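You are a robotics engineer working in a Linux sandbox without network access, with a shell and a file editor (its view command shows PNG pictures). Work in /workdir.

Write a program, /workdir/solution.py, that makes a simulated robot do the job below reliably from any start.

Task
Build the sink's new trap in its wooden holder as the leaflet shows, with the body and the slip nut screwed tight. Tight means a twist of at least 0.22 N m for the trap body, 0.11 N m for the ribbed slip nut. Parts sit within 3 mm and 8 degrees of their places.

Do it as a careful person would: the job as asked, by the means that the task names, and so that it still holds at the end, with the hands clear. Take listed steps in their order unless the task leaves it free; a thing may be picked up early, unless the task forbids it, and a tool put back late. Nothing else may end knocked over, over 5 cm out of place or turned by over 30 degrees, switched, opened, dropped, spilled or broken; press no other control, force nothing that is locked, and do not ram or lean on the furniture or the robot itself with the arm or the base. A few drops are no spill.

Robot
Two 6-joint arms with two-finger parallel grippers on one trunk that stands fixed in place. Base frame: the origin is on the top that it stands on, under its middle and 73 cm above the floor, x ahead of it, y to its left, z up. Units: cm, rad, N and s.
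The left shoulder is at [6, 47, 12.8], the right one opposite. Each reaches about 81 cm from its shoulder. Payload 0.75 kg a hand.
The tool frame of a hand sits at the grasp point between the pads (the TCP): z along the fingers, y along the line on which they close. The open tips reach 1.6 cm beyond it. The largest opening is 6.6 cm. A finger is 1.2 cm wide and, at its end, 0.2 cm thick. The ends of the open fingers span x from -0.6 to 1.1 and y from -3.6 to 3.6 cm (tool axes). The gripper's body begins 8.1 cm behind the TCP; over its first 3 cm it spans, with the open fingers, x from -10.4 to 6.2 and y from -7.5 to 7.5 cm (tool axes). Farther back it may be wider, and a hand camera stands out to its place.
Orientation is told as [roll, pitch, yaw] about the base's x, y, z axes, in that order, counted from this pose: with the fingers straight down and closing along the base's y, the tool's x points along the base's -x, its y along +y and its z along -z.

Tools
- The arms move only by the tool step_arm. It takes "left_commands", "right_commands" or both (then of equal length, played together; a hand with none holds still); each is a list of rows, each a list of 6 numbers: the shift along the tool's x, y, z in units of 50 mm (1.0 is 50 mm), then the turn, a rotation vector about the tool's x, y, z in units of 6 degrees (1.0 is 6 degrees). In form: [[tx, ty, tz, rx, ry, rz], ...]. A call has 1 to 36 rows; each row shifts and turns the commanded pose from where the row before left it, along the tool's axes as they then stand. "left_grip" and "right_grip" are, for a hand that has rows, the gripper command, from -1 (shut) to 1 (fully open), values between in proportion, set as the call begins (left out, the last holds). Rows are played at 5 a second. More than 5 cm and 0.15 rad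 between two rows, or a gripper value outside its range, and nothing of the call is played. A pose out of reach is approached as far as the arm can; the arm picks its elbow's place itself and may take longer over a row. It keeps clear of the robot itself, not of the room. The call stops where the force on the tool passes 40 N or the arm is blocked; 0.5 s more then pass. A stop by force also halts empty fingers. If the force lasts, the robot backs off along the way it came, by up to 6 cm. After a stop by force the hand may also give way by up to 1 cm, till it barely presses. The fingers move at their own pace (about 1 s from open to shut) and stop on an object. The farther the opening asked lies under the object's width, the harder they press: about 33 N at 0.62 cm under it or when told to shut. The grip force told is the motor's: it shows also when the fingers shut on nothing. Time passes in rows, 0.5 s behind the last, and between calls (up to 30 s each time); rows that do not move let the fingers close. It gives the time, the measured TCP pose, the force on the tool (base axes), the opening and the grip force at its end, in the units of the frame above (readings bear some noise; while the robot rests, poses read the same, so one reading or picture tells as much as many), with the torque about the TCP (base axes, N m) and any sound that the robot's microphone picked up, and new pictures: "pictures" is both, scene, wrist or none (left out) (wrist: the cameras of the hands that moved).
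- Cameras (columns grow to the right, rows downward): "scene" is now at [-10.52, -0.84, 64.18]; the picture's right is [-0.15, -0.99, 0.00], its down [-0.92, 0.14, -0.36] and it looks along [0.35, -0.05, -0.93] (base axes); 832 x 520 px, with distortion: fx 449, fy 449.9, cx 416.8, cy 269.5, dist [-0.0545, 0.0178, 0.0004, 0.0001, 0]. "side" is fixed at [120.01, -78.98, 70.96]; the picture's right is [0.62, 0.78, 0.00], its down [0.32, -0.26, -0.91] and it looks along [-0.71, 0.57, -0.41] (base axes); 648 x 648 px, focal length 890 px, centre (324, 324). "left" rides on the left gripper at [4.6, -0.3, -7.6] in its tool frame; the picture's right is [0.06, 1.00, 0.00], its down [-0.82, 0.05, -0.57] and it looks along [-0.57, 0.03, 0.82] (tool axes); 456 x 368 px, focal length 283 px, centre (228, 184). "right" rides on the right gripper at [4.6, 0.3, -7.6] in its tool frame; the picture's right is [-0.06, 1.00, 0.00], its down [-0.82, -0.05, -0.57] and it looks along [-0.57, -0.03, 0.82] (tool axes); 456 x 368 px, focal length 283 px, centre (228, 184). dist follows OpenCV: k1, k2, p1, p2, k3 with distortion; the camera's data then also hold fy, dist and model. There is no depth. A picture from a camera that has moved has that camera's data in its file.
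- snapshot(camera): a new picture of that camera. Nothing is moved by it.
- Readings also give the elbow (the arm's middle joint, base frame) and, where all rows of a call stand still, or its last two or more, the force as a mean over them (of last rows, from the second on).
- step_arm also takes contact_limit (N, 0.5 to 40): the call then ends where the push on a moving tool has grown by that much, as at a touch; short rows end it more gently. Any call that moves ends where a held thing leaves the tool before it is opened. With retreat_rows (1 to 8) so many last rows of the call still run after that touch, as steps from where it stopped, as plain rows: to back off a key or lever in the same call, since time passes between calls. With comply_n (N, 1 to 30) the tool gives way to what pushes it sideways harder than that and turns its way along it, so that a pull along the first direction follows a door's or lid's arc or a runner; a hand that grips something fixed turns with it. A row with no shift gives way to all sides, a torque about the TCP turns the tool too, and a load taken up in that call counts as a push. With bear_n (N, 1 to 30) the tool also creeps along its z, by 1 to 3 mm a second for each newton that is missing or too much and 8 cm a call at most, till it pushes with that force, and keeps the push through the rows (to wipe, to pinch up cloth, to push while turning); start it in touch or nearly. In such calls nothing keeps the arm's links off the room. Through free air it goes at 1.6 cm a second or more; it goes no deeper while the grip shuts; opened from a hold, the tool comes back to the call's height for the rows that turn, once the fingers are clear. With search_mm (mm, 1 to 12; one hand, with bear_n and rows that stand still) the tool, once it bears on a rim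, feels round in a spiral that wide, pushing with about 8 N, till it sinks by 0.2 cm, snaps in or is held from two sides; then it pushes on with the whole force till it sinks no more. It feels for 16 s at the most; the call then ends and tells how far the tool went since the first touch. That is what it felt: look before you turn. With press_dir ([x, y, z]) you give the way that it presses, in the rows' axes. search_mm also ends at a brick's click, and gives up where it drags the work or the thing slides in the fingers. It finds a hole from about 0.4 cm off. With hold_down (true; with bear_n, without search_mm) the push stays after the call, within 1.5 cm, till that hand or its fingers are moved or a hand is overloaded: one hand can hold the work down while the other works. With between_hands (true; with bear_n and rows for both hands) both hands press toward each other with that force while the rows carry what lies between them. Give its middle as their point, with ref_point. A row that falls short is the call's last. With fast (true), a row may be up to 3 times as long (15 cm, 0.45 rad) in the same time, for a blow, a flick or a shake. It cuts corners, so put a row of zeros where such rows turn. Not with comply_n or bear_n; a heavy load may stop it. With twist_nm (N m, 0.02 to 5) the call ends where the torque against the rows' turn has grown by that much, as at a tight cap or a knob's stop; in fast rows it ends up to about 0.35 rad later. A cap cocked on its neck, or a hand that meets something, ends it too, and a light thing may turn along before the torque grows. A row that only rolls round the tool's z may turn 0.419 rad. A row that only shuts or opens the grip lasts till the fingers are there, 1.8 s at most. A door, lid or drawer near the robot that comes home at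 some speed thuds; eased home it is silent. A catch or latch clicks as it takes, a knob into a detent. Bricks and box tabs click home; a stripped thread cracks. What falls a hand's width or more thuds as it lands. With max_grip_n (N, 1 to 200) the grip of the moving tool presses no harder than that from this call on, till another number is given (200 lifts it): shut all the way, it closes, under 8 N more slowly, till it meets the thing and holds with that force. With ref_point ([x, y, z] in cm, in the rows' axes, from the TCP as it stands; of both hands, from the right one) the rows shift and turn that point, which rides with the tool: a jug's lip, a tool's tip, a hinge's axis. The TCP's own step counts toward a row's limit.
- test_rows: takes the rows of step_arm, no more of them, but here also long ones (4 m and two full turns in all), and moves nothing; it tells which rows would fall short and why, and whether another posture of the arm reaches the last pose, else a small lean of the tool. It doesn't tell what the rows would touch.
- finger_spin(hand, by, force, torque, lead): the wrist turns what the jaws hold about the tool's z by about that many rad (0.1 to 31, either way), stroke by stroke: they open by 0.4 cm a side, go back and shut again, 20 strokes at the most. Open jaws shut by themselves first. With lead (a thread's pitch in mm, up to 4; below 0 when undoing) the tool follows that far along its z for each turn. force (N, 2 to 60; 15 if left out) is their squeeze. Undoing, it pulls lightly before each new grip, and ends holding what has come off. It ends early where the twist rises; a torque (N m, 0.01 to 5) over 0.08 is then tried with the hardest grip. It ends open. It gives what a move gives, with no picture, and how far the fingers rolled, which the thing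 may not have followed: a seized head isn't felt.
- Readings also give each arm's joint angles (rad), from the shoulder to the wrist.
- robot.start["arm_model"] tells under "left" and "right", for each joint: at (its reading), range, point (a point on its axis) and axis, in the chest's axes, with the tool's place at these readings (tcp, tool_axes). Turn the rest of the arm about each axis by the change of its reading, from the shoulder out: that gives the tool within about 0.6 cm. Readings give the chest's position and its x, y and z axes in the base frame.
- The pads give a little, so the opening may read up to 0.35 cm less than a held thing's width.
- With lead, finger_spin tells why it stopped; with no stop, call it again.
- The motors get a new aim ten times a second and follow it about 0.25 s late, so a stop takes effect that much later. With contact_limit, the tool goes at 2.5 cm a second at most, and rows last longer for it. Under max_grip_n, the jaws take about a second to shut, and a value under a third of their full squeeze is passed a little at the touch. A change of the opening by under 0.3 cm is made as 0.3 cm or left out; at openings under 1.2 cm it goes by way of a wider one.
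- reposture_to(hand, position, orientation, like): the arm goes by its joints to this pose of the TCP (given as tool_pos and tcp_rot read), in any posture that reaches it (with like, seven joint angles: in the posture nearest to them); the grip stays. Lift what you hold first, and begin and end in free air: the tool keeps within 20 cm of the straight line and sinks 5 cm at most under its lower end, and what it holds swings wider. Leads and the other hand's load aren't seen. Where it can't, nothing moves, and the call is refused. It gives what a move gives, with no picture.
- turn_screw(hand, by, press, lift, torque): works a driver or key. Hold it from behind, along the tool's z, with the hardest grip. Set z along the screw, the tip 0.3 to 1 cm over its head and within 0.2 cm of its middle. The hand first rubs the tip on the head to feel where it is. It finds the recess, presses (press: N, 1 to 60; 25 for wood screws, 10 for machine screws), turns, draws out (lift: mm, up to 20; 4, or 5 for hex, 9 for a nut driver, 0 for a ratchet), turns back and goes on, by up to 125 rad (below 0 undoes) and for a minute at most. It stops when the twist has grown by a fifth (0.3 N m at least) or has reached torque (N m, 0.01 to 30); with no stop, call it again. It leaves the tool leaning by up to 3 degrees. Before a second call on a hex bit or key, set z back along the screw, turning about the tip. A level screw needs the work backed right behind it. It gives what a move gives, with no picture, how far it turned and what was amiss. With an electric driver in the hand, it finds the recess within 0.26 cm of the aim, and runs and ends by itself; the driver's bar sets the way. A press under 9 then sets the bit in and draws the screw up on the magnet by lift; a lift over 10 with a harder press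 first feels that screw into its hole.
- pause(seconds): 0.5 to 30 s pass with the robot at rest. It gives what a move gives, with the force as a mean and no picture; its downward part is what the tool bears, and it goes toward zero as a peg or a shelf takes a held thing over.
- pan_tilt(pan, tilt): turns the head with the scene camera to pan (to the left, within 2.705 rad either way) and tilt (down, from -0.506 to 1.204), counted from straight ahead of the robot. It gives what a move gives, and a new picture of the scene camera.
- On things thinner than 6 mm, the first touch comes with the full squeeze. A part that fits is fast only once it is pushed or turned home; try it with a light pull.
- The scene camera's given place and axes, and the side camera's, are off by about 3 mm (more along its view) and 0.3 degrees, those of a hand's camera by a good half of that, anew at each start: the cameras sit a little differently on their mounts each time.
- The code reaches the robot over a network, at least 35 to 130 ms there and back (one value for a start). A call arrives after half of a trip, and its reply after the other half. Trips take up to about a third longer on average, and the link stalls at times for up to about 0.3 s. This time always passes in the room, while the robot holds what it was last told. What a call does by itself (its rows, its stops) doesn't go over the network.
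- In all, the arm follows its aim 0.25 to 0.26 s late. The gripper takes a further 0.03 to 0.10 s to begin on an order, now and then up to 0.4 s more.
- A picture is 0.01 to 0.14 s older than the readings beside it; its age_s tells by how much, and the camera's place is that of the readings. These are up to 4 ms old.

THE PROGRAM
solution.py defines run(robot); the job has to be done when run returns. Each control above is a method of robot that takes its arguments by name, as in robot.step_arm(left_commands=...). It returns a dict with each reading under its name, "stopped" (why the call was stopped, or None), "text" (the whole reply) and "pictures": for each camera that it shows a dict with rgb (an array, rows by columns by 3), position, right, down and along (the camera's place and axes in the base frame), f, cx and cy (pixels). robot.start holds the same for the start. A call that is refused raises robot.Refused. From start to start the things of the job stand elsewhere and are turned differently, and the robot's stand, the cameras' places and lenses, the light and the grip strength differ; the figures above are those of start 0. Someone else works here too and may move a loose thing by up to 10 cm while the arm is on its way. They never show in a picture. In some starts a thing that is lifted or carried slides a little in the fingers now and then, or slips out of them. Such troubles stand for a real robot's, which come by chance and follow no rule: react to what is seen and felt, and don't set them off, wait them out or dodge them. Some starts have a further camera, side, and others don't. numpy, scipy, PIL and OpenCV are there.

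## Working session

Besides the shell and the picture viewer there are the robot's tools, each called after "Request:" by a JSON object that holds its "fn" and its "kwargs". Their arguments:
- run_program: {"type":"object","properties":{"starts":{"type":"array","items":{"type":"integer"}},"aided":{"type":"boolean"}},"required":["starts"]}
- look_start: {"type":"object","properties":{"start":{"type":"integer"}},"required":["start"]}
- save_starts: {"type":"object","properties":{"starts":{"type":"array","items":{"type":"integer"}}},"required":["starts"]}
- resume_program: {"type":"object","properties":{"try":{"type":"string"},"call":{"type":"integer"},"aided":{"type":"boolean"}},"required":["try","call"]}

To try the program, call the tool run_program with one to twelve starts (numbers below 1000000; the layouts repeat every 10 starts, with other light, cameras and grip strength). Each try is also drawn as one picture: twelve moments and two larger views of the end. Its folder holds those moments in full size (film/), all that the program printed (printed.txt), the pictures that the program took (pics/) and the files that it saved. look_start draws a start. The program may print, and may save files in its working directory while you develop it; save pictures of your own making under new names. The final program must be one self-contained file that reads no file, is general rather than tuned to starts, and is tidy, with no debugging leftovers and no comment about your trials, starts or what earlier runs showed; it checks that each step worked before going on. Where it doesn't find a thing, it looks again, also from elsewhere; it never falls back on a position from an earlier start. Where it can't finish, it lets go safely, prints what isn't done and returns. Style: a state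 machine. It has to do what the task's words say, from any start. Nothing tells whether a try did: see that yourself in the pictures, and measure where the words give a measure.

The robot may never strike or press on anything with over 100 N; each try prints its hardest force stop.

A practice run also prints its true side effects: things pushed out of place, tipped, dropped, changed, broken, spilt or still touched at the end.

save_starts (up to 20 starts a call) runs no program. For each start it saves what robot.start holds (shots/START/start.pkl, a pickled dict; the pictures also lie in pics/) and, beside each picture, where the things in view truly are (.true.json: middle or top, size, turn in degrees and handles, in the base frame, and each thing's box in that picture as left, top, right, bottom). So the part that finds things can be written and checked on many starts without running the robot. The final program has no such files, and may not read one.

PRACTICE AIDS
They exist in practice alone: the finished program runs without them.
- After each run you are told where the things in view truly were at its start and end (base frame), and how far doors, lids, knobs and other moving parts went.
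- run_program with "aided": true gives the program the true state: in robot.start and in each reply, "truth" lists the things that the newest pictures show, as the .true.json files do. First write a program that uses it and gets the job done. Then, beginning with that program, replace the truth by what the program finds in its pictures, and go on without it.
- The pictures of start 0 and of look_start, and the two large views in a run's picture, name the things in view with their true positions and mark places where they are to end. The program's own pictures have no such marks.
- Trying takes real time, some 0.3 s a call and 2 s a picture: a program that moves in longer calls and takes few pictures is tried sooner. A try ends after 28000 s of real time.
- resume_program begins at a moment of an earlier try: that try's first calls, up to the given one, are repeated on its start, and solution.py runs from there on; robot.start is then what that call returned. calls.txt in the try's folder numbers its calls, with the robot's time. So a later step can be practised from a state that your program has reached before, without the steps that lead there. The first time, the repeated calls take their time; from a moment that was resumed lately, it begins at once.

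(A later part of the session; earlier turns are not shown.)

```bash
cd /workdir/dev; cat s60_bench.py s70_plan.py
```

```text
# ---------------------------------------------------------------- what is known of the table


class Bench:
    """Where the things are, kept up to date from the pictures."""

    def __init__(self, arms):
        self.fixed = [Body("pole", SHAPES["pole"], pose())]
        self.fixed += [Body("arm foot", SHAPES["arm foot"], pose(arm.shoulder * (1, 1, 0))) for arm in arms]
        self.things = {}
        self.stack = []
        self.table_points, self.table = [arm.shoulder[:2] + circle(4)[:, :2] for arm in arms], None
        self.refuted = []

    def bodies(self, but=()):
        return [body for name, body in self.things.items() if name not in but] + self.fixed

    def axis(self, height):
        return self.things["holder"].frame[:3, 3] + UP * height

    def clearance(self, points, but=()):
        return min(body.clearance(points) for body in self.bodies(but))

    def loosen(self, name, height=None):
        """Allows for a stacked part having been touched: it may lean about the pocket, or about its own foot."""
        body = self.things[name]
        if height is not None:
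            body.frame = pose(self.axis(height), about_z(heading(body.frame)))
        swing = lever(UP * (body.frame[2, 3] - 1.0))
        body.doubt = (swing @ spread(tilt=0.02) @ swing.T
                      + spread(0.07, 0.08, 0.03 if name == "seal" else 0.015, 0.15 * (name == "body")))

    # ---- with the head's camera, or any other, from afar

    def scan(self, view):
        scan = Scan(view)
        self.table_points += scan.table_points()
        self.table = planes_round(np.vstack(self.table_points))
        return scan

    def find_fixtures(self, view):
        scan = self.scan(view)
        leaflet = scan.leaflet(self.table)
        if leaflet.support > max([0.2] + [body.support for body in self.fixed]):
            self.fixed = [body for body in self.fixed if body.name != "leaflet"] + [leaflet]
        holder = scan.wooden("holder", self.table, 110, 260, 0.0)
        if holder and sighted(holder):
            holder.doubt = spread()
            self.things["holder"] = holder

    def lies(self, name):
        """The ways in which a part may stand, each as a list of poses about the origin."""
        if name == "body":
            return [[pose(axes=about_z(yaw)) for yaw in np.arange(24) * math.pi / 12]]
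        return [[pose(UP * REST_HEIGHT)], [pose()]] if name == "seal" else [[pose()]]

    def find_parts(self, view, names):
        """Looks for these parts on the table, and takes the clearest sightings first."""
        scan = self.scan(view)
        if "seal" in names:
            rest = scan.wooden("rest", self.table, 12, 50, math.pi / 2)
            if rest and rest.support > 0.35:
                rest.doubt = spread(0.35, yaw=0.03)
                self.things["rest"] = rest
        for least in (0.45, 0.12):
            found = [sighting for name in names if name not in self.things for lies in self.lies(name)
                     for sighting in scan.candidates(name, lies, self.table, self.bodies(but=("rest",)))]
            for likeness, body in sorted(found, key=lambda sighting: -sighting[0]):
                if likeness > least and body.name not in self.things and self.may_be_there(body):
                    body.doubt = spread(0.4, yaw=0.15 * (body.name == "body"))
                    self.things[body.name] = body

    def may_be_there(self, body):
        spot, rest = body.frame[:3, 3], self.things.get("rest")
        if body.name == "seal" and rest and (spot[2] > REST_HEIGHT / 2) != (rest.clearance(spot[None] * (1, 1, 0)) < 0.8):
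            return False
        return (self.clearance(carry(body.frame, body.corners), but=("rest", "holder")) > -0.7
                and distance(self.table, spot[:2]) < -1
                and all(name != body.name or norm(spot - where) > 2.0 for name, where in self.refuted))

    # ---- with a hand's camera

    def look(self, hand):
        """Takes a picture and fits to it the held part, the hand's pose and the things. Returns the view."""
        view = hand.picture()
        if hand.held:
            swing = lever(hand.held.frame[:3, 3] - PAD)
            slide = swing @ np.diag([0.3, 0.0, 0.5, 0.0, 0.1, 0.0]) ** 2 @ swing.T
            self.refit(view, hand.held, [hand.fingers()], spread(0.1, 0.1, 0.02, 0.02), slide + spread(0.03, 0.0, 0.01, 0.03),
                       4 * slide + spread(0.1, 0.0, 0.03, 0.15))
        slopes = hand.set_in_room(view)
        start, prior = view.frame, view.doubt
        fit = Fit(view, list(self.things.values()), self.fixed)
        fit.solve()
        doubtful = [body for body in fit.bodies if not sighted(body)]
        if doubtful:
            found = view.frame if len(doubtful) < len(fit.bodies) else start
            fit.undo()
            view.frame, view.doubt = found, spread()
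            lost = [body for body in doubtful if not self.sought_nearby(view, body)]
            view.frame, view.doubt = start, prior
            fit = Fit(view, [body for body in fit.bodies if body not in lost], lost + self.fixed)
        if (fit.solve() if doubtful else 1.0) > 0.42 and fit.bodies:
            fit.keep()
            hand.learn(view, slopes, prior)
        else:
            fit.undo()
        return view

    def sought_nearby(self, view, body):
        if body.seen < 40 or body.name == "holder":
            return False
        wider = spread(0.25, 0.1, 0.03) if body.name in self.stack else spread(0.45)
        return self.refit(view, body, self.bodies(), wider, keep=False)

    @staticmethod
    def refit(view, body, others, *extras, keep=True):
        """Fits one body with more and more doubt, till it is sighted; otherwise it stays as it was."""
        doubt = body.doubt
        for extra in extras:
            body.doubt = doubt + extra
            fit = Fit(view, [body], others)
            fit.solve()
            if sighted(body):
                if keep:
                    fit.keep()
                return True
            fit.undo()
        body.doubt = doubt
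        return False

    def darkness(self, view, frame):
        """How much of the seal's top shows dark if it is at this pose on the cup; 0 if too little of it is in sight."""
        cup = self.things["cup"]
        top, rim = carry(frame, circle(60) * SEAL_WALL + UP * 0.3), carry(cup.frame, circle(60) * 2.25 + UP * 6.0)
        top, rim = (view.sample(view.smooth, view.project(points[view.sees(points, [cup])])).mean(1) for points in (top, rim))
        return float((top < 0.5 * np.percentile(rim, 70)).mean()) if min(len(top), len(rim)) >= 12 else 0.0

    def read_yaw(self, view, name, period):
        """Finds how a part is turned from its one piece that is not round."""
        body = self.things[name]
        others = self.bodies()
        turned = [Body(name, body.pieces[1:], body.frame @ pose(axes=about_z(yaw)), spread(0.03, yaw=0.03))
                  for yaw in np.arange(0, period, period / 24)]
        others = [other for other in others if other is not body] + [Body(name, body.pieces[:1], body.frame)]
        view.doubt = spread()
        best = max(turned, key=lambda piece: Fit(view, [piece], others).search())
        Fit(view, [best], others).refine()
        if best.support > 0.5 and best.seen >= 12:
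            body.frame = pose(body.frame[:3, 3], best.frame[:3, :3])
            return True
        return False


# ---------------------------------------------------------------- planning


class Grip:
    """A way to take a part: the tool's axes, and its offset from the part's origin."""

    def __init__(self, body, axes, offset, opening):
        self.body, self.axes, self.offset, self.opening = body, axes, offset, opening

    def pose(self, above=0.0):
        return pose(self.body.frame[:3, 3] + self.offset + UP * above, self.axes)

    def leaning(self, angle):
        """The same grip with the hand leant back about the pads, which takes the arm farther."""
        axes = self.axes @ turn([0.0, -angle, 0.0])
        return Grip(self.body, axes, self.offset + (self.axes - axes) @ PAD + UP * 0.3 * abs(angle), self.opening)


class Planner:
    """Chooses poses and ways on which a hand and its load keep clear of everything."""

    ROLLS = np.arange(-5, 6) * 0.5
    LEANS = (0.0, 0.17, 0.34, 0.5)
    MOST_ROLL = 2.8
    HOVER = 6.5
    ELBOW_OVERHANG = 8.0

    def __init__(self, bench):
        self.bench = bench
        self.shunned = []

    def clearance(self, hand, tools, opening=None, but=()):
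        """The least clearance at these poses of the tool. A wall may stand not far beyond the table's edge."""
        points = hand_points(hand.opening if opening is None else opening)
        if hand.held:
            points = np.vstack([points, carry(hand.held.frame, hand.held.corners)])
        overhang = distance(self.bench.table, np.array([hand.arm.elbow(tool) for tool in tools])).max()
        return min(self.bench.clearance(np.vstack([carry(tool, points) for tool in tools]), but), self.ELBOW_OVERHANG - overhang)

    def room(self, hand, tools, opening=None, but=()):
        """That clearance, or less than zero if one of the poses is out of reach."""
        if any(hand.arm.spare_reach(tool) < 1.0 or abs(hand.arm.roll(tool)) > self.MOST_ROLL for tool in tools):
            return -1.0
        return self.clearance(hand, tools, opening, but)

    def route(self, hand, goal, start=None):
        """The shortest way to the goal with room enough, as a list of poses, or None."""
        arm, start = hand.arm, hand.pose if start is None else start
        ends = [start[:3, 3], goal[:3, 3]]
        rolls = [arm.roll(start), arm.roll(goal)]
        wanted = min(2.0, 0.85 * min(self.clearance(hand, [start]), self.room(hand, [goal])))
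        heights = (12.0, 17.0, 22.0, 27.0)
        overs = [[arm.upright(np.r_[end[:2], max(height, end[2])], roll) for height in heights]
                 for end, roll in zip(ends, rolls)]
        middles = [arm.upright(spot + UP * height, roll) for spot in lattice((6, 30), (-30, 30), 6.0).reshape(-1, 3)
                   for height in heights for roll in {0.0, rolls[1]}]
        ways = [[]] + [[via] for via in overs[0] + overs[1] + middles] + [list(pair) for pair in zip(*overs)]
        ways += [[overs[0][0], via, overs[1][0]] for via in middles]

        def length(way):
            return sum(norm(b[:3, 3] - a[:3, 3]) + 2.0 for a, b in zip([start] + way, way + [goal]))

        def is_clear(a, b):
            count = int(norm(b[:3, 3] - a[:3, 3]) / 2 + abs(arm.roll(b) - arm.roll(a)) * 4) + 2
            return self.clearance(hand, arm.between(a, b, np.linspace(0, 1, count)[1:])) >= wanted

        for way in sorted(ways, key=length):
            if wanted > 0 and all(self.room(hand, [via]) >= wanted for via in way):
                if all(is_clear(a, b) for a, b in zip([start] + way, way + [goal])):
                    return way + [goal]
        return None

    def best_of(self, hand, options, least=0.4):
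        """Of (score, room, poses, choice), the best choice that the hand can get to and through."""
        def merit(option):
            return option[0] - 2.0 * sum(norm(twist_between(option[2][0], tool) * TURN_WEIGHT) < 14 for tool in self.shunned)

        for _, _, poses, choice in sorted((option for option in options if option[1] > least), key=merit, reverse=True)[:6]:
            way = self.route(hand, poses[0])
            if way and hand.can_go(*way, *poses[1:]):
                return choice
        return None

    def grips(self, hand, body):
        part, spot = PARTS[body.name], body.frame[:3, 3]
        turns = [hand.arm.upright(spot, roll)[:3, :3] for roll in self.ROLLS]
        if body.name != "seal":
            return [Grip(body, axes, UP * part.grip - axes[:, 0] * (0.05 if part.twist else 0.3), FULL_OPENING)
                    for axes in turns]
        rest = self.bench.things.get("rest")
        if spot[2] > REST_HEIGHT / 2 and rest:
            turns = [about_z(heading(rest.frame) + side * math.pi / 2) @ FINGERS_DOWN for side in (-1, 1)]
        lift = UP * max(part.grip, 1.62 - spot[2])
        return [Grip(body, axes, lift - axes[:, :2] @ (0.35, side * SEAL_WALL), 1.4) for axes in turns for side in (-1, 1)]

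    def leans(self, hand, part):
        """The leans of the hand with which it reaches well enough to put this part in its place."""
        tool = hand.arm.upright(self.bench.axis(part.mouth + part.grip + 3.0), 0.0)
        return [angle for angle in self.LEANS if hand.arm.spare_reach(tool @ pose(axes=turn([0.0, -angle, 0.0]))) > 3.0]

    def grip_options(self, hand, body):
        options, far_enough = [], self.leans(hand, PARTS[body.name])
        for upright, angle in itertools.product(self.grips(hand, body), self.LEANS):
            grip = upright.leaning(angle)
            poses = [grip.pose(self.HOVER), grip.pose(self.HOVER / 2), grip.pose()]
            room = self.room(hand, poses, grip.opening, but=(body.name, "rest" if body.name == "seal" else None))
            score = min(room, 2.5) + 0.5 * min(hand.arm.spare_reach(poses[0]), 4.0) - 0.4 * abs(hand.arm.roll(poses[0]))
            options.append((score - 4.0 * angle - 5.0 * (angle not in far_enough), room, [poses[0], poses[-1]], grip))
        return options

    def grip_for(self, hand, body):
        return self.best_of(hand, self.grip_options(hand, body), least=0.25)

    def putting_options(self, hand, seat, above, but=()):
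        """Ways to bring the held part down onto a seat, each with the turn about the seat's axis as its choice."""
        options = []
        for yaw in np.arange(12) * math.pi / 6:
            if hand.held.name != "cup" or seat[2, 3] < 0.3 or abs(wrap(yaw, math.pi / 3)) < 0.01:
                tool = seat @ pose(axes=about_z(yaw)) @ inverse(hand.held.frame)
                room = self.room(hand, [raised(tool, above), raised(tool, above / 2), tool], but=but)
                score = min(room, 2.5) + 0.5 * min(hand.arm.spare_reach(raised(tool, above)), 4.0)
                options.append((score - 0.6 * abs(hand.arm.roll(tool)), room, [raised(tool, above), tool],
                                pose(axes=about_z(yaw))))
        return options

    def free_spot(self, hand):
        """A roomy place on the table for the held part, as the part's pose."""
        spots = [spot for spot in lattice((-6, 36), (-42, 42), 3.0).reshape(-1, 3)
                 if distance(self.bench.table, spot[:2]) < -9 and 24 < norm((spot - hand.arm.shoulder)[:2]) < 48]
        scores = np.array([self.bench.clearance(circle(12) * 7.0 + spot + UP * 0.3) - 0.03 * norm(spot - hand.pose[:3, 3])
                           for spot in spots])
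        return self.best_of(hand, [(score + scores[index], room, poses, pose(spots[index]) @ turned)
                                   for index in np.argsort(-scores)[:8]
                                   for score, room, poses, turned in self.putting_options(hand, pose(spots[index]), 4.0)], least=0.8)

    def viewpoint(self, hand, body, back, over, roll=0.0):
        """A pose for the tool, about so far back from the body and over its foot, from which its camera sees it well."""
        options = []
        for turned, farther in itertools.product(self.ROLLS, (0.0, 3.0, 6.0, 10.0, 14.0)):
            tool = hand.arm.upright(body.frame[:3, 3] + UP * (over + 0.5 * farther), turned)
            tool[:3, 3] += tool[:3, 0] * (back + farther)
            room = self.room(hand, [tool])
            if room > 2.0:
                view = hand.carry_view(copy.copy(hand.camera), tool)
                edges = carry(body.frame, body.edges(view.eye, 1.0)[0])
                seen = view.sees(edges, self.bench.bodies(but=(body.name,))).mean()
                options.append((4 * seen - abs(turned - roll) - 0.15 * farther, room, [tool], tool))
        return self.best_of(hand, options)

    def stroke(self, hand, spot):
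        """The longest run of wrist rolls with room for them at this spot, from its first to its last."""
        rolls = np.arange(2.4, -2.41, -0.2)
        clear = [self.room(hand, [hand.arm.upright(spot, roll + beyond) for beyond in (0.1, -0.3)], FULL_OPENING,
                           but=self.bench.stack) > 1.0 for roll in rolls]
        runs = [[roll for roll, _ in run] for free, run in itertools.groupby(zip(rolls, clear), lambda pair: pair[1]) if free]
        run = max(runs, key=len, default=[0.4, -0.4])
        return run[0], run[-1]
```

```bash
cd /workdir/dev; cat s80_job.py
```

```text
# ---------------------------------------------------------------- the job


class Setback(Exception):
    """A step did not go as meant."""


class Job:
    """The state machine: each state is a method that returns the next state."""

    MOST_SETBACKS = 8

    def __init__(self, robot):
        self.robot = robot
        self.hands = [Hand(robot, side) for side in ("left", "right")]
        self.bench = Bench([hand.arm for hand in self.hands])
        self.planner = Planner(self.bench)
        self.todo = list(PARTS)
        self.setbacks = collections.Counter()
        self.hand, self.grip = self.hands[0], None
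        self.turned, self.idle_twists = 0.0, []

    def run(self):
        state = self.survey
        while state:
            state = self.attempt(state)

    def attempt(self, state):
        try:
            return state()
        except (Setback, self.robot.Refused) as reason:
            print("setback while at %s (%s): %s" % (state.__name__, self.name, reason))
            self.setbacks[self.name] += 1
            return None if state == self.finish else self.recover

    @property
    def name(self):
        return self.todo[0] if self.todo else "end"

    @property
    def part(self):
        return PARTS[self.name]

    # ---- helpers

    def travel(self, hand, goal):
        way = self.planner.route(hand, goal)
        if way is None:
            raise Setback("no clear way")
        stopped = hand.move(*way)
        if stopped:
            self.planner.shunned.append(goal)
            raise Setback(stopped)

    def park(self, hand):
        side = np.sign(hand.arm.shoulder[1])
        spots = [hand.arm.upright(np.array([x, side * y, 26.0]), 0.0) for x, y in ((24, 36), (20, 30), (14, 26))]
        spot = max(spots, key=lambda spot: min(3.0, self.planner.room(hand, [spot])))
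        if norm(hand.miss(spot)) > 3.0:
            self.travel(hand, spot)

    def take_turn(self, hand):
        """Makes this the working hand; the first time, it learns from the holder where it truly is."""
        for other in self.hands:
            if other is not hand:
                self.park(other)
        self.hand = hand
        if hand.calibrated:
            return
        holder, mounted, sightings = self.bench.things["holder"], False, 0
        for back, over, roll in ((7, 17, 0.0), (5, 12, 1.0), (5, 14, -1.0), (9, 15, 0.5), (9, 20, -0.5)):
            mounted = mounted or hand.find_mount()
            self.look_at(holder, back, over, roll)
            sightings += sighted(holder)
            if sightings == 3:
                hand.calibrated = True
                return
        raise Setback("the hand's camera does not find the holder")

    def look_at(self, body, back, over, roll=0.0):
        spot = self.planner.viewpoint(self.hand, body, back, over, roll)
        if spot is None:
            raise Setback("no place from which to see the " + body.name)
        self.travel(self.hand, spot)
        return self.bench.look(self.hand)

    def head_picture(self, pan):
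        return View(self.robot.pan_tilt(pan=pan, tilt=1.2)["pictures"]["scene"])

    def head_view(self, pan):
        """A picture from the head, brought into line with what is known."""
        view = self.head_picture(pan)
        view.doubt = spread(0.3, 0.3, 0.005, 0.005)
        known = [Body(body.name, body.pieces, body.frame, body.doubt) for body in self.bench.things.values()]
        fit = Fit(view, known, self.bench.fixed)
        if fit.solve() < 0.35:
            fit.undo()
        view.doubt = spread()
        return view

    def confirm(self, body):
        self.bench.look(self.hand)
        if not sighted(body):
            del self.bench.things[body.name]
            self.bench.refuted.append((body.name, body.frame[:3, 3]))
            raise Setback("it is not where it was seen")

    def grasp(self, force):
        hand = self.hand
        hand.shut(force)
        hand.held = self.bench.things.pop(self.name)
        hand.held.frame = inverse(hand.pose) @ hand.held.frame
        hand.held.doubt = spread(0.12, 0.08, 0.02)
        if self.name != "seal":
            hand.held.frame[1, 3] = 0.0
        self.feel_hold()

    def feel_hold(self):
        hand = self.hand
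        if hand.opening < max(0.12, self.part.width - 1.2):
            hand.held = None
            raise Setback("the fingers are empty")

    def see_hold(self):
        self.feel_hold()
        self.bench.look(self.hand)
        if not sighted(self.hand.held):
            raise Setback("the held part is not seen as expected")

    def release(self):
        hand, body = self.hand, self.hand.held
        body.frame, hand.held = hand.load, None
        body.doubt = spread(0.2, yaw=0.08 * (body.name == "body"))
        self.bench.things[body.name] = body
        hand.open(2.6 if body.name == "seal" else FULL_OPENING)
        return body

    def feel_for_pocket(self):
        """Turns the cup to and fro on the pocket's mouth till it sinks in, and so learns how it is turned in the fingers."""
        hand = self.hand
        start = hand.load
        for angle in [0.05] * 4 + [-0.05] * 12 + [0.05] * 15:
            step = np.r_[0.5 * (self.bench.axis(0) - hand.load[:3, 3])[:2], 0.0, UP * angle]
            hand.shift(lever(hand.pose[:3, 3] - hand.load[:3, 3]) @ step)
            for _ in range(4):
                if hand.load[2, 3] < start[2, 3] - 0.25:
                    hand.held.frame = hand.held.frame @ pose(axes=about_z(heading(start) - heading(hand.load) - 0.3 * angle))
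                    return
                if hand.extra_push() < 4.0:
                    hand.shift([0, 0, -0.15, 0, 0, 0])
        raise Setback("the cup does not find the pocket")

    def rise_clear(self):
        """Goes straight up till the hand and its load are free of what stands round them."""
        hand = self.hand
        for height in np.arange(0.0, 16.0, 1.5):
            higher = raised(hand.pose, height + 1.5)
            lowest = (carry(hand.load, hand.held.corners) if hand.held else carry(hand.pose, [(0, 0, 1.6)]))[:, 2].min()
            if hand.arm.spare_reach(higher) < 1.5 or (
                    lowest + height > 3.0 and self.planner.room(hand, [raised(hand.pose, height)]) > 2.0):
                break
        hand.rise(max(height, 1.5))

    # ---- states

    def survey(self):
        self.bench.find_fixtures(self.head_picture(0.0))
        for hand in self.hands:
            self.park(hand)
        for pan in (0.0, 0.7, -0.7):
            view = self.head_picture(pan)
            self.bench.find_fixtures(view)
            if "holder" in self.bench.things:
                self.bench.find_parts(view, self.todo)
                return self.choose
        raise Setback("the holder is not found")

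    def choose(self):
        """Takes on the next part, with the hand that is best placed for it."""
        if not self.todo:
            return self.finish
        if self.name not in self.bench.things:
            return self.find
        body, scores = self.bench.things[self.name], {}
        for hand in self.hands:
            options = [option[0] for option in self.planner.grip_options(hand, body) if option[1] > 0.25]
            if options:
                scores[hand] = max(options) + 0.5 * hand.calibrated + 0.2 * (hand is self.hand)
        for hand in sorted(scores, key=scores.get, reverse=True):
            self.take_turn(hand)
            self.grip = self.planner.grip_for(hand, body)
            if self.grip:
                return self.pick
        del self.bench.things[self.name]
        raise Setback("no hand can get at it")

    def find(self):
        for hand in self.hands:
            self.park(hand)
        for pan in (0.0, 0.8, -0.8):
            self.bench.find_parts(self.head_view(pan), [name for name in self.todo if name not in self.bench.things])
            if self.name in self.bench.things:
                return self.choose
        self.bench.refuted.clear()
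        raise Setback("it is not found")

    def pick(self):
        hand, grip, body = self.hand, self.grip, self.grip.body
        hand.open(grip.opening)
        if self.name == "cup":
            for roll in (0.0, 1.0, -1.0):
                view = self.look_at(body, 7.0, 9.0, roll)
                if sighted(body) and self.bench.read_yaw(view, "cup", math.pi / 3):
                    break
        self.travel(hand, grip.pose(self.planner.HOVER))
        for above in (3.0, 0.0):
            self.confirm(body)
            if not hand.lower_to(grip.pose(above), within=0.1):
                raise Setback("the fingers met something")
        self.confirm(body)
        self.grasp(self.part.force)
        hand.rise(self.planner.HOVER)
        self.see_hold()
        return self.place

    def set_down(self):
        """Puts the held part on a free spot of the table, to take it anew."""
        hand = self.hand
        seat = self.planner.free_spot(hand)
        if seat is None:
            raise Setback("no free spot on the table")
        self.travel(hand, raised(seat, 4.0) @ inverse(hand.held.frame))
        self.feel_hold()
        self.bench.look(hand)
        hand.lower_to(raised(seat, 0.8) @ inverse(hand.held.frame), within=0.3)
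        hand.land(seat @ inverse(hand.held.frame))
        body = self.release()
        body.frame = pose(body.frame[:3, 3] * (1, 1, 0), about_z(heading(body.frame)))
        hand.rise(self.planner.HOVER)
        self.confirm(body)
        return self.choose

    def place(self):
        hand, part, bench = self.hand, self.part, self.bench
        guide, mouth = bench.things[part.on], part.mouth - part.lands

        def seat(above=0.0):
            return guide.frame @ pose(UP * (part.lands - guide.frame[2, 3] + above))

        turned = self.planner.best_of(hand, self.planner.putting_options(hand, seat(), mouth + 3.0, bench.stack + ["holder"]))
        if turned is None:
            self.setbacks[self.name] += 1
            return self.set_down if self.setbacks[self.name] <= self.MOST_SETBACKS else self.finish

        def tool(above=0.0):
            aside = UP[[0, 2, 1]] * np.sign(hand.held.frame[1, 3]) * 0.12 * (self.name == "seal")
            return seat(above) @ turned @ inverse(hand.held.frame) @ pose(aside)

        self.travel(hand, tool(mouth + 3.0))
        self.see_hold()
        hand.lower_to(tool(mouth + 0.7))
        self.see_hold()
        allowed = 0.28 if part.twist and mouth < 1 else 0.4
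        for aside in np.vstack([np.zeros((2, 3)), circle(6)[[0, 3, 1, 4, 2, 5]] * 0.12]):
            if hand.land(pose(aside) @ tool(), ledges=(mouth,)) > allowed:
                self.see_hold()
            above = -hand.miss(tool())[2]
            if above <= allowed:
                break
            if self.name == "cup" and above > mouth - 0.5:
                self.feel_for_pocket()
            else:
                hand.shift([0, 0, 0.7, 0, 0, 0])
        else:
            raise Setback("it sticks %.1f mm above its seat" % (-10 * hand.miss(tool())[2]))
        self.feel_hold()
        bench.stack.append(self.name)
        self.turned, self.idle_twists = 0.0, []
        if not part.twist:
            return self.check
        return self.screw if lean(hand.pose) < 0.08 else self.regrip

    def screw(self):
        """One stroke of the wrist, down the thread."""
        hand, part = self.hand, self.part
        last = self.planner.stroke(hand, hand.pose[:3, 3])[1]
        while hand.arm.roll(hand.pose) - last > 0.1:
            angle = min(1.2, hand.arm.roll(hand.pose) - last)
            foot = hand.load[:3, 3]
            stopped = hand.roll_by(angle, 0.5 * (self.bench.axis(0) - foot)[:2], THREAD_LEAD * angle / (2 * math.pi),
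                                   0.07 if foot[2] < part.home + 0.3 else 0.14, twist_nm=0.2)
            self.turned += angle
            if not stopped and hand.twist < self.idle_twist() + 0.15:
                self.idle_twists.append(hand.twist)
            elif self.tighten():
                return self.check
        if self.turned > 45:
            raise Setback("the thread does not take")
        return self.regrip

    def idle_twist(self):
        return float(np.median(self.idle_twists)) if self.idle_twists else 0.2

    def tighten(self):
        """Turns on in small steps till the twist, less the wrist's own friction, is well over what tight means."""
        most = 0.0
        for _ in range(16):
            self.hand.roll_by(0.025)
            most = max(most, self.hand.twist - self.idle_twist())
            if most > 0.33:
                break
        print("%s: twist %.2f N m" % (self.name, most))
        return most > self.part.twist + 0.04

    def regrip(self):
        """Takes the part on the thread anew, with an upright hand and the wrist wound back."""
        hand, part = self.hand, self.part
        body = self.release() if hand.held else self.bench.things[self.name]
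        self.bench.loosen(self.name, body.frame[2, 3])
        spot = carry(body.frame, UP * part.grip)
        if lean(hand.pose) < 0.08 and norm(hand.pose[:3, 3] - spot) < 1.5:
            hand.rise(1.5)
            first = self.planner.stroke(hand, spot)[0]
            hand.spin(hand.arm.roll(hand.pose) - first)
        else:
            self.rise_clear()
            hand = min(self.hands, key=lambda each: norm(spot - each.arm.shoulder))
            self.take_turn(hand)
            first = self.planner.stroke(hand, spot)[0]
            hand.open()
            self.travel(hand, hand.arm.upright(spot + UP * self.planner.HOVER, first))
            self.bench.look(hand)
            hand.lower_to(hand.arm.upright(carry(body.frame, UP * (part.grip + 2.0)), first), within=0.15)
        self.bench.look(hand)
        if not hand.lower_to(hand.arm.upright(carry(body.frame, UP * part.grip), first), within=0.1):
            raise Setback("the fingers met something")
        self.grasp(200 if self.name == "body" else 16)
        return self.screw

    def seated(self, name, view):
        body, part = self.bench.things[name], PARTS[name]
        if name == "seal" and self.bench.darkness(view, body.frame) < 0.8:
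            return False
        off = body.frame[:3, 3] - self.bench.axis(part.home)
        slack = 0.6 if name == "seal" else 0.25
        return sighted(body) and norm(off[:2]) < 0.35 and abs(off[2]) < slack and lean(body.frame) < 0.12 + slack / 4

    def check(self):
        """Lets go, and sees whether the part sits where it should."""
        hand, bench = self.hand, self.bench
        body = self.release() if hand.held else bench.things[self.name]
        bench.loosen(self.name, self.part.home)
        for name in bench.stack[:-1]:
            bench.loosen(name)
        self.rise_clear()
        if self.name == "seal":
            hand.rise(2.0)
            hand.open()
        view = bench.look(hand)
        for roll in (0.0, 1.0, -1.0):
            if self.seated(self.name, view):
                self.todo.pop(0)
                return self.choose
            bench.loosen(self.name, self.part.home)
            view = self.look_at(body, 8.0, self.part.height + 7.0, roll)
        bench.stack.remove(self.name)
        del bench.things[self.name]
        raise Setback("it does not sit in its place")

    def recover(self):
        if self.setbacks[self.name] > self.MOST_SETBACKS:
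            return self.finish
        if "holder" not in self.bench.things or not any(hand.calibrated for hand in self.hands):
            return self.survey
        hand = self.hand
        if hand.held:
            self.feel_hold()
        self.rise_clear()
        if not hand.held:
            return self.choose
        for name in self.bench.stack:
            self.bench.loosen(name)
        return self.place if self.setbacks[self.name] % 3 else self.set_down

    def finish(self):
        for name in self.todo:
            print("not done:", name)
        for hand in self.hands:
            self.hand = hand
            hand.open()
            hand.held = None
            self.rise_clear()
            self.park(hand)
        return None


def run(robot):
    Job(robot).run()
```

```bash
cd /workdir/dev; cat dev0.py dev1.py rp.py rp1.py lib.py last.sh show.sh ed.py; cat stop.txt resume.txt; ls ../runs | tail -20
```

```text
# ---------------------------------------------------------------- dev helpers
import pickle as _pk, time as _time
np.set_printoptions(suppress=True, linewidth=200, precision=2)
_f = open('log.txt', 'w')
def say(*a): _f.write(' '.join(str(x) for x in a)+'\n'); _f.flush()
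NAMES={'trap cup':'cup','black seal':'seal','inlet pipe':'pipe','red washer':'washer','steel waste fitting':'fitting','trap body':'body','ribbed slip nut':'nut','seal rest':'rest'}
def true_frame(t):
    c=np.array(t['centre'],float); a=math.radians(t['yaw'])
    c[2]=t['foot_top_z'][0]
    if t['name']=='trap body': c[:2]-=1.25*np.array([math.cos(a),math.sin(a)])
    return pose(c,about_z(a))
def overlay(v,bodies,occ=(),sc=2):
    im=cv2.resize(v.rgb[:,:,::-1].astype(np.uint8),None,fx=sc,fy=sc,interpolation=cv2.INTER_CUBIC)
    for b in bodies:
        P,T=v.outline(b,list(bodies)+list(occ),5)
        if not len(P): continue
        px,n=v.trace(b.frame,P,T); o,w=v.find_edges(px,n,2.0)
        for p,oo,ww in zip(px,o,w):
            col=(0,255,0) if ww>0 and abs(oo)<0.7 else (0,0,255)
            cv2.circle(im,(int((p[0]+.5)*sc*16-8),int((p[1]+.5)*sc*16-8)),14,col,-1,cv2.LINE_AA,4)
    return im
_n=[0]
def shot(tag,v,bodies,occ=()):
    _n[0]+=1; cv2.imwrite('o%03d_%s.jpg'%(_n[0],tag),overlay(v,bodies,occ),[cv2.IMWRITE_JPEG_QUALITY,90]); return _n[0]
def tw(t): return 'mm %s deg %s'%(np.round(t[:3]*10,1),np.round(np.degrees(t[3:]),1))
def brief(r,h):
    keys=[k for k in r if k not in ('text','pictures','truth','time','stopped') and not k.startswith(('left_','right_','chest','head')) and 'joints allow' not in k]
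    return 't%.1f F%s T%s w%.2f g%.0f stop=%s %s'%(r['time'],r[h+'_wrist_force'],r[h+'_ft_torque'],r[h+'_width'],r[h+'_grasp_force'],r['stopped'],{k:r[k] for k in keys})
class Rec:
    """records calls"""
    def __init__(s,robot): s._r=robot; s.start=robot.start; s.Refused=robot.Refused; s.log=[]
    def __getattr__(s,n):
        f=getattr(s._r,n)
        def g(**k):
            r=f(**k); s.log.append((n,k,{a:b for a,b in r.items() if a!='pictures'})); return r
        return g
    def dump(s,extra=None): _pk.dump(({k:v for k,v in s.start.items() if k!='pictures'},s.log,extra),open('rec.pkl','wb'))
# ---- dev wrapper: logging, checkpoints, resume
import io as _io, os as _os, traceback as _tb, builtins as _bi
_T0=_time.time(); _G=globals()
def print(*a): _bi.print(*a); say('!!',*a)
class Counted:
    def __init__(s,robot,n=0): s._r=robot; s.start=robot.start; s.Refused=robot.Refused; s.n=n; s.t=robot.start.get('time',0); s.truth={}; s.last=None
    def __getattr__(s,k):
        f=getattr(s._r,k)
        def g(**kw):
            s.n+=1; r=f(**kw); s.t=r.get('time',s.t); s.last=r
            for t in r.get('truth',[]): s.truth[NAMES.get(t['name'],t['name'])]=t
            if r.get('stopped'): say('      STOP',s.n,r['stopped'][:150])
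            if k=='test_rows' and 'short' in r['text']: say('      test',r['text'][:200])
            for key in r:
                if 'sound' in key or 'heard' in key: say('      SOUND',s.n,key,r[key])
            return r
        return g
def _pid(o):
    if isinstance(o,Counted): return 'robot'
    if isinstance(o,type) and _G.get(o.__name__) is o and o.__module__==Job.__module__: return 'cls:'+o.__name__
    if isinstance(o,list):
        for k,v in SHAPES.items():
            if o is v: return 'shape:'+k
    if isinstance(o,np.ndarray) and o.size>50000: return 'big'
def _dump(job,state,path):
    p=_pk.Pickler(open(path,'wb')); p.persistent_id=_pid; p.dump((job,state))
def _load(path,robot):
    u=_pk.Unpickler(open(path,'rb')); u.persistent_load=lambda i:robot if i=='robot' else None if i=='big' else _G[i[4:]] if i.startswith('cls:') else SHAPES[i[6:]]
    return u.load()
_look=Bench.look; _tag=['']
def _look2(s,hand):
    t0=_time.process_time(); p0=hand.pose; v=_look(s,hand); bs=[b for b in s.things.values() if b.seen>=8]; txt=''
    if hand.held:
        h=hand.held; txt='[%s %.2f/%d at %s ax %s] '%(h.name,h.support,h.seen,h.frame[:3,3],np.degrees(h.frame[:2,2]).round(1))
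        r=v.riders; v.riders=r[:1]; n=shot(_tag[0],v,bs+[Body(h.name,h.pieces,v.frame@inverse(hand.mount)@h.frame)],s.bodies()); v.riders=r
    else: n=shot(_tag[0],v,bs,s.bodies())
    d=twist_between(p0,hand.pose)
    say('   look',n,hand.side[0],txt+' '.join('%s %.2f/%d'%(b.name,b.support,b.seen) for b in bs),'| d %.1fmm %.1fdeg'%(norm(d[:3])*10,math.degrees(norm(d[3:]))),'%.1fs'%(_time.process_time()-t0))
    return v
Bench.look=_look2
def _wrap(cls,name,fmt):
    f=getattr(cls,name)
    def g(s,*a,**k):
        t0=_time.process_time(); r=f(s,*a,**k); m=fmt(s,a,r,_time.process_time()-t0)
        if m: say('     ',m)
        return r
    g.__name__=name; setattr(cls,name,g)
_trace=[]
_sh=Hand.shift
def _shift(s,*a,**k):
    r=_sh(s,*a,**k); _trace.append((s.pose,s.push)); return r
Hand.shift=_shift
def _steps(s,t):
    f=s.held.frame if s.held else np.eye(4); o=' '.join('(%.1f %.1f %.1f|%.0f)'%(*((p@f-t@f)[:3,3]*10),F) for p,F in _trace[-14:]); _trace.clear(); return o
_wrap(Hand,'lower_to',lambda s,a,r,t:(len(_trace),_trace.clear(),'lower %s mm F%.1f %s'%((-s.miss(a[0])*10).round(1),s.push,'' if r else 'BLOCKED'))[2])
_wrap(Hand,'land',lambda s,a,r,t:'land '+_steps(s,a[0]))
def _sag(s,a,r,t):
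    d=twist_between(s.aim,s.reading); b=s.arm.bearing(s.aim[:3,3]); Rz=about_z(-b)
    return 'move %s reach %.0f z %.0f roll %.1f sag %s %s miss %s'%(s.side[0],norm((s.aim[:3,3]-s.arm.shoulder)[:2]),s.aim[2,3],s.arm.roll(s.aim),(Rz@d[:3]*10).round(1),np.degrees(Rz@d[3:]).round(1),(-s.miss(a[-1])*10).round(1))
_wrap(Hand,'move',_sag)
_wrap(Hand,'open',lambda s,a,r,t:a and a[0]<6 and 'open %.2f w%.2f'%(a[0],s.opening))
_rise=Hand.rise
def _rise2(s,h):
    p=s.pose; r=_rise(s,h); d=twist_between(p,s.pose); Rz=about_z(-s.arm.bearing(p[:3,3])); _trace.clear()
    say('      rise %.1f reach %.0f: %s %s'%(h,norm((p[:3,3]-s.arm.shoulder)[:2]),(Rz@d[:3]*10).round(1),np.degrees(Rz@d[3:]).round(1))); return r
Hand.rise=_rise2
_J=[]; _call=Hand.call
def _call2(s,rows,*a,**k):
    r=_call(s,rows,*a,**k); _J.append(dict(side=s.side,aim=s.aim,reading=s.reading,joints=s.joints,cmd=s.arm.joints_for(s.aim),got=s.arm.joints_for(s.reading),push=s.push,w=s.opening,rows=rows,stopped=r['stopped'],tag=_tag[0],n=s.robot.n)); return r
Hand.call=_call2
def nextparam():
    L=open('/workdir/dev/queue.txt').read().strip().split('\n'); n=int(L[0]); return eval(L[1+len([d for d in _os.listdir('/workdir/runs') if int(d[:3])>n])-1])
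_wrap(Bench,'darkness',lambda s,a,r,t:'darkness %.2f'%r)
_wrap(Job,'feel_for_pocket',lambda s,a,r,t:'pocket '+' '.join('%.1f/%.2f|%.0f'%(math.degrees(heading(p)),p[2,3],F) for p,F in _trace))
_wrap(Planner,'grip_for',lambda s,a,r,t:r and 'grip %s lean %.2f roll %.1f %.1fs'%(a[0].side,lean(r.pose()),a[0].arm.roll(r.pose()),t))
_wrap(Hand,'shut',lambda s,a,r,t:'shut w%.2f'%s.opening)
_wrap(Hand,'find_mount',lambda s,a,r,t:'mount %s %s'%(r,s.mount[:3,3]))
_wrap(Hand,'roll_by',lambda s,a,r,t:'roll %.2f -> %.2f T%.2f F%.1f %s'%(a[0],s.arm.roll(s.pose),s.twist,s.push,(s.pose@s.held.frame)[:3,3]))
_wrap(Planner,'route',lambda s,a,r,t:(r is None or t>1.5) and 'route %s to %s %.1fs'%(r and len(r),a[1][:3,3],t))
_wrap(Bench,'read_yaw',lambda s,a,r,t:'yaw %s %.1f'%(r,math.degrees(heading(s.things[a[1]].frame))%60))
def _found(s,a,r,t):
    shot('scan',a[0],[b for b in s.things.values()],s.bodies())
    return 'scan %d %s -> %s %.1fs'%(_n[0],a[1],' '.join('%s %s %.2f'%(b.name,b.frame[:3,3].round(1),b.support) for b in s.things.values() if b.name in list(a[1])+['rest','holder']),t)
_wrap(Bench,'find_parts',_found)
def run(robot):
    R=Counted(robot); state=None
    if robot.start.get('time',1)>0.5:
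        d,n=open('/workdir/dev/resume.txt').read().split()[:2]; R.n=int(n)
        job,name=_load('/workdir/runs/%s/ck%s.pkl'%(d,n),R); state=getattr(job,name)
        if _os.path.exists('/workdir/dev/patch.py'): 
            env=dict(_G,job=job,state=state); exec(open('/workdir/dev/patch.py').read(),env); state=env['state']
    else: job=Job(R); state=job.survey
    stop=open('/workdir/dev/stop.txt').read().split() if _os.path.exists('/workdir/dev/stop.txt') else []
    while state:
        _tag[0]=job.name+'_'+state.__name__
        t=R.truth.get(job.name); b=job.bench.things.get(job.name) if state.__name__!='choose' else None
        if state.__name__=='choose' and job.bench.stack: t=R.truth.get(job.bench.stack[-1]); b=job.bench.things.get(job.bench.stack[-1])
        say('== %s %s call %d t %.0f real %.0f cpu %.0f'%(job.name,state.__name__,R.n,R.t,_time.time()-_T0,_time.process_time()),job.hand.side,
            'est %s %.1fdeg'%((b.frame[:3,3]-job.bench.axis(0)*(b.name in job.bench.stack)),math.degrees(lean(b.frame))) if b else '','true %s z%s yaw %s tilt %s'%(t['centre'][:2],t['foot_top_z'][0],t['yaw'],t['tilt']) if t else '')
        _dump(job,state.__name__,'ck%d.pkl'%R.n)
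        if _tag[0] in stop or ('setback' in stop and sum(job.setbacks.values())>=int(stop[stop.index('setback')+1])): break
        try: state=job.attempt(state)
        except Exception: say(_tb.format_exc()); raise
    _pk.dump(_J,open('joints.pkl','wb'))
    say('END todo',job.todo,'setbacks',dict(job.setbacks),'calls',R.n,'t %.0f real %.0f'%(R.t,_time.time()-_T0))
exec(open('/workdir/dev/dm.py').read())
def picture_of(d,call):
    calls=[l.split() for l in open(d+'/calls.txt')]
    k=sum(c[3] in('snapshot','pan_tilt') for c in calls[:call])
    return [p for p in sorted(glob.glob(d+'/pics/*.png')) if '000_' not in p][k-1]
class Canned:
    def __init__(s,p): s.p=p
    def snapshot(s,camera): return {'pictures':{camera:loadpic(s.p)}}
    def test_rows(s,**k): return {}
def replay(run,ck,call):
    d='/workdir/runs/'+run; job,_=_load(d+'/ck%d.pkl'%ck,None); J=pickle.load(open(d+'/joints.pkl','rb'))
    for h in job.hands:
        h.robot=Canned(picture_of(d,call))
        for j in J:
            if ck<j['n']<call and j['side']==h.side:
                jj=np.zeros(7); jj[h.arm.used]=j['joints']; s=h.side
                h.read({s+'_tool_pos':j['reading'][:3,3],s+'_tcp_rot':Rotation.from_matrix(j['reading'][:3,:3]@FINGERS_DOWN).as_euler('xyz'),s+'_joint angles':jj,s+'_width':j.get('w',h.opening),s+'_wrist_force':[0,0,0],s+'_ft_torque':[0,0,0]})
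    for b in list(job.bench.things.values())+[h.held for h in job.hands if h.held]: b.pieces=SHAPES[b.name]
    return job
exec(open('/workdir/dev/rp.py').read())
job=replay('042_start120',57,60); h=job.hand; h.opening=1.44; b=job.bench
print(np.sqrt(np.diag(h.doubt)),{k:np.sqrt(np.diag(x.doubt))[:2] for k,x in b.things.items()})
so=Fit.solve
def solve(s):
    m=s.search(); st=s.state.copy(); s.refine(); print('fit %.2f'%m,[(x.name,round(x.support,2),x.seen) for x in s.bodies],s.state[:6],[x.frame[:2,3] for x in s.bodies if x.name=='seal'])
    return sum(body.support * body.seen for body in s.bodies) / max(1, sum(body.seen for body in s.bodies))
Fit.solve=solve
v=b.look(h)
import os,glob,pickle,json
for _f in sorted(glob.glob('/workdir/dev/s[0-9][0-9]_*.py')): exec(compile(open(_f).read(),_f,'exec'))
os.chdir('/workdir/v'); exec(open('/workdir/dev/dev0.py').read())
def load(n):
    st=pickle.load(open('/workdir/shots/%d/start.pkl'%n,'rb')); T={t['name']:t for t in json.load(open('/workdir/shots/%d/pics/000_scene.true.json'%n))['things']}
    return st,{NAMES.get(k,k):t for k,t in T.items()}
import sys; sys.path.insert(0,'/workdir/dev')
from mont import mont
def tool_frame(r,h): return pose(r[h+'_tool_pos'],Rotation.from_euler('xyz',r[h+'_tcp_rot']).as_matrix()@FINGERS_DOWN)
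#!/bin/bash
cd /workdir/runs; d=$(ls -d */ | tail -1); echo $d; awk "/$1/{f=1} f" $d/log.txt | grep -v "${2:-zzzz}" | cut -c1-${3:-170}; cat $d/printed.txt | tail -5
#!/bin/bash
# show.sh cols scale glob...
cd /workdir/runs; d=${RUN:-$(ls -d */ | tail -1)}; cd $d; c=$1; s=$2; shift; shift; python3 ../../dev/mont.py /workdir/v/m.jpg $c $s $(ls $@)
def sub(f,*pairs):
    s=open(f).read()
    for a,b in pairs:
        assert s.count(a)==1,(f,a,s.count(a)); s=s.replace(a,b)
    open(f,'w').write(s)
def between(f,a,b,new):
    s=open(f).read(); i=s.index(a); j=s.index(b,i) if b else len(s); open(f,'w').write(s[:i]+new+s[j:])
setback 5
026_start4 68
035_start4
036_start4
037_start1
037_start2
038_start2
038_start6
039_start100
039_start103
039_start105
039_start106
041_start100
041_start107
041_start108
041_start109
042_start111
042_start112
042_start114
042_start120
042_start123
042_start2
```

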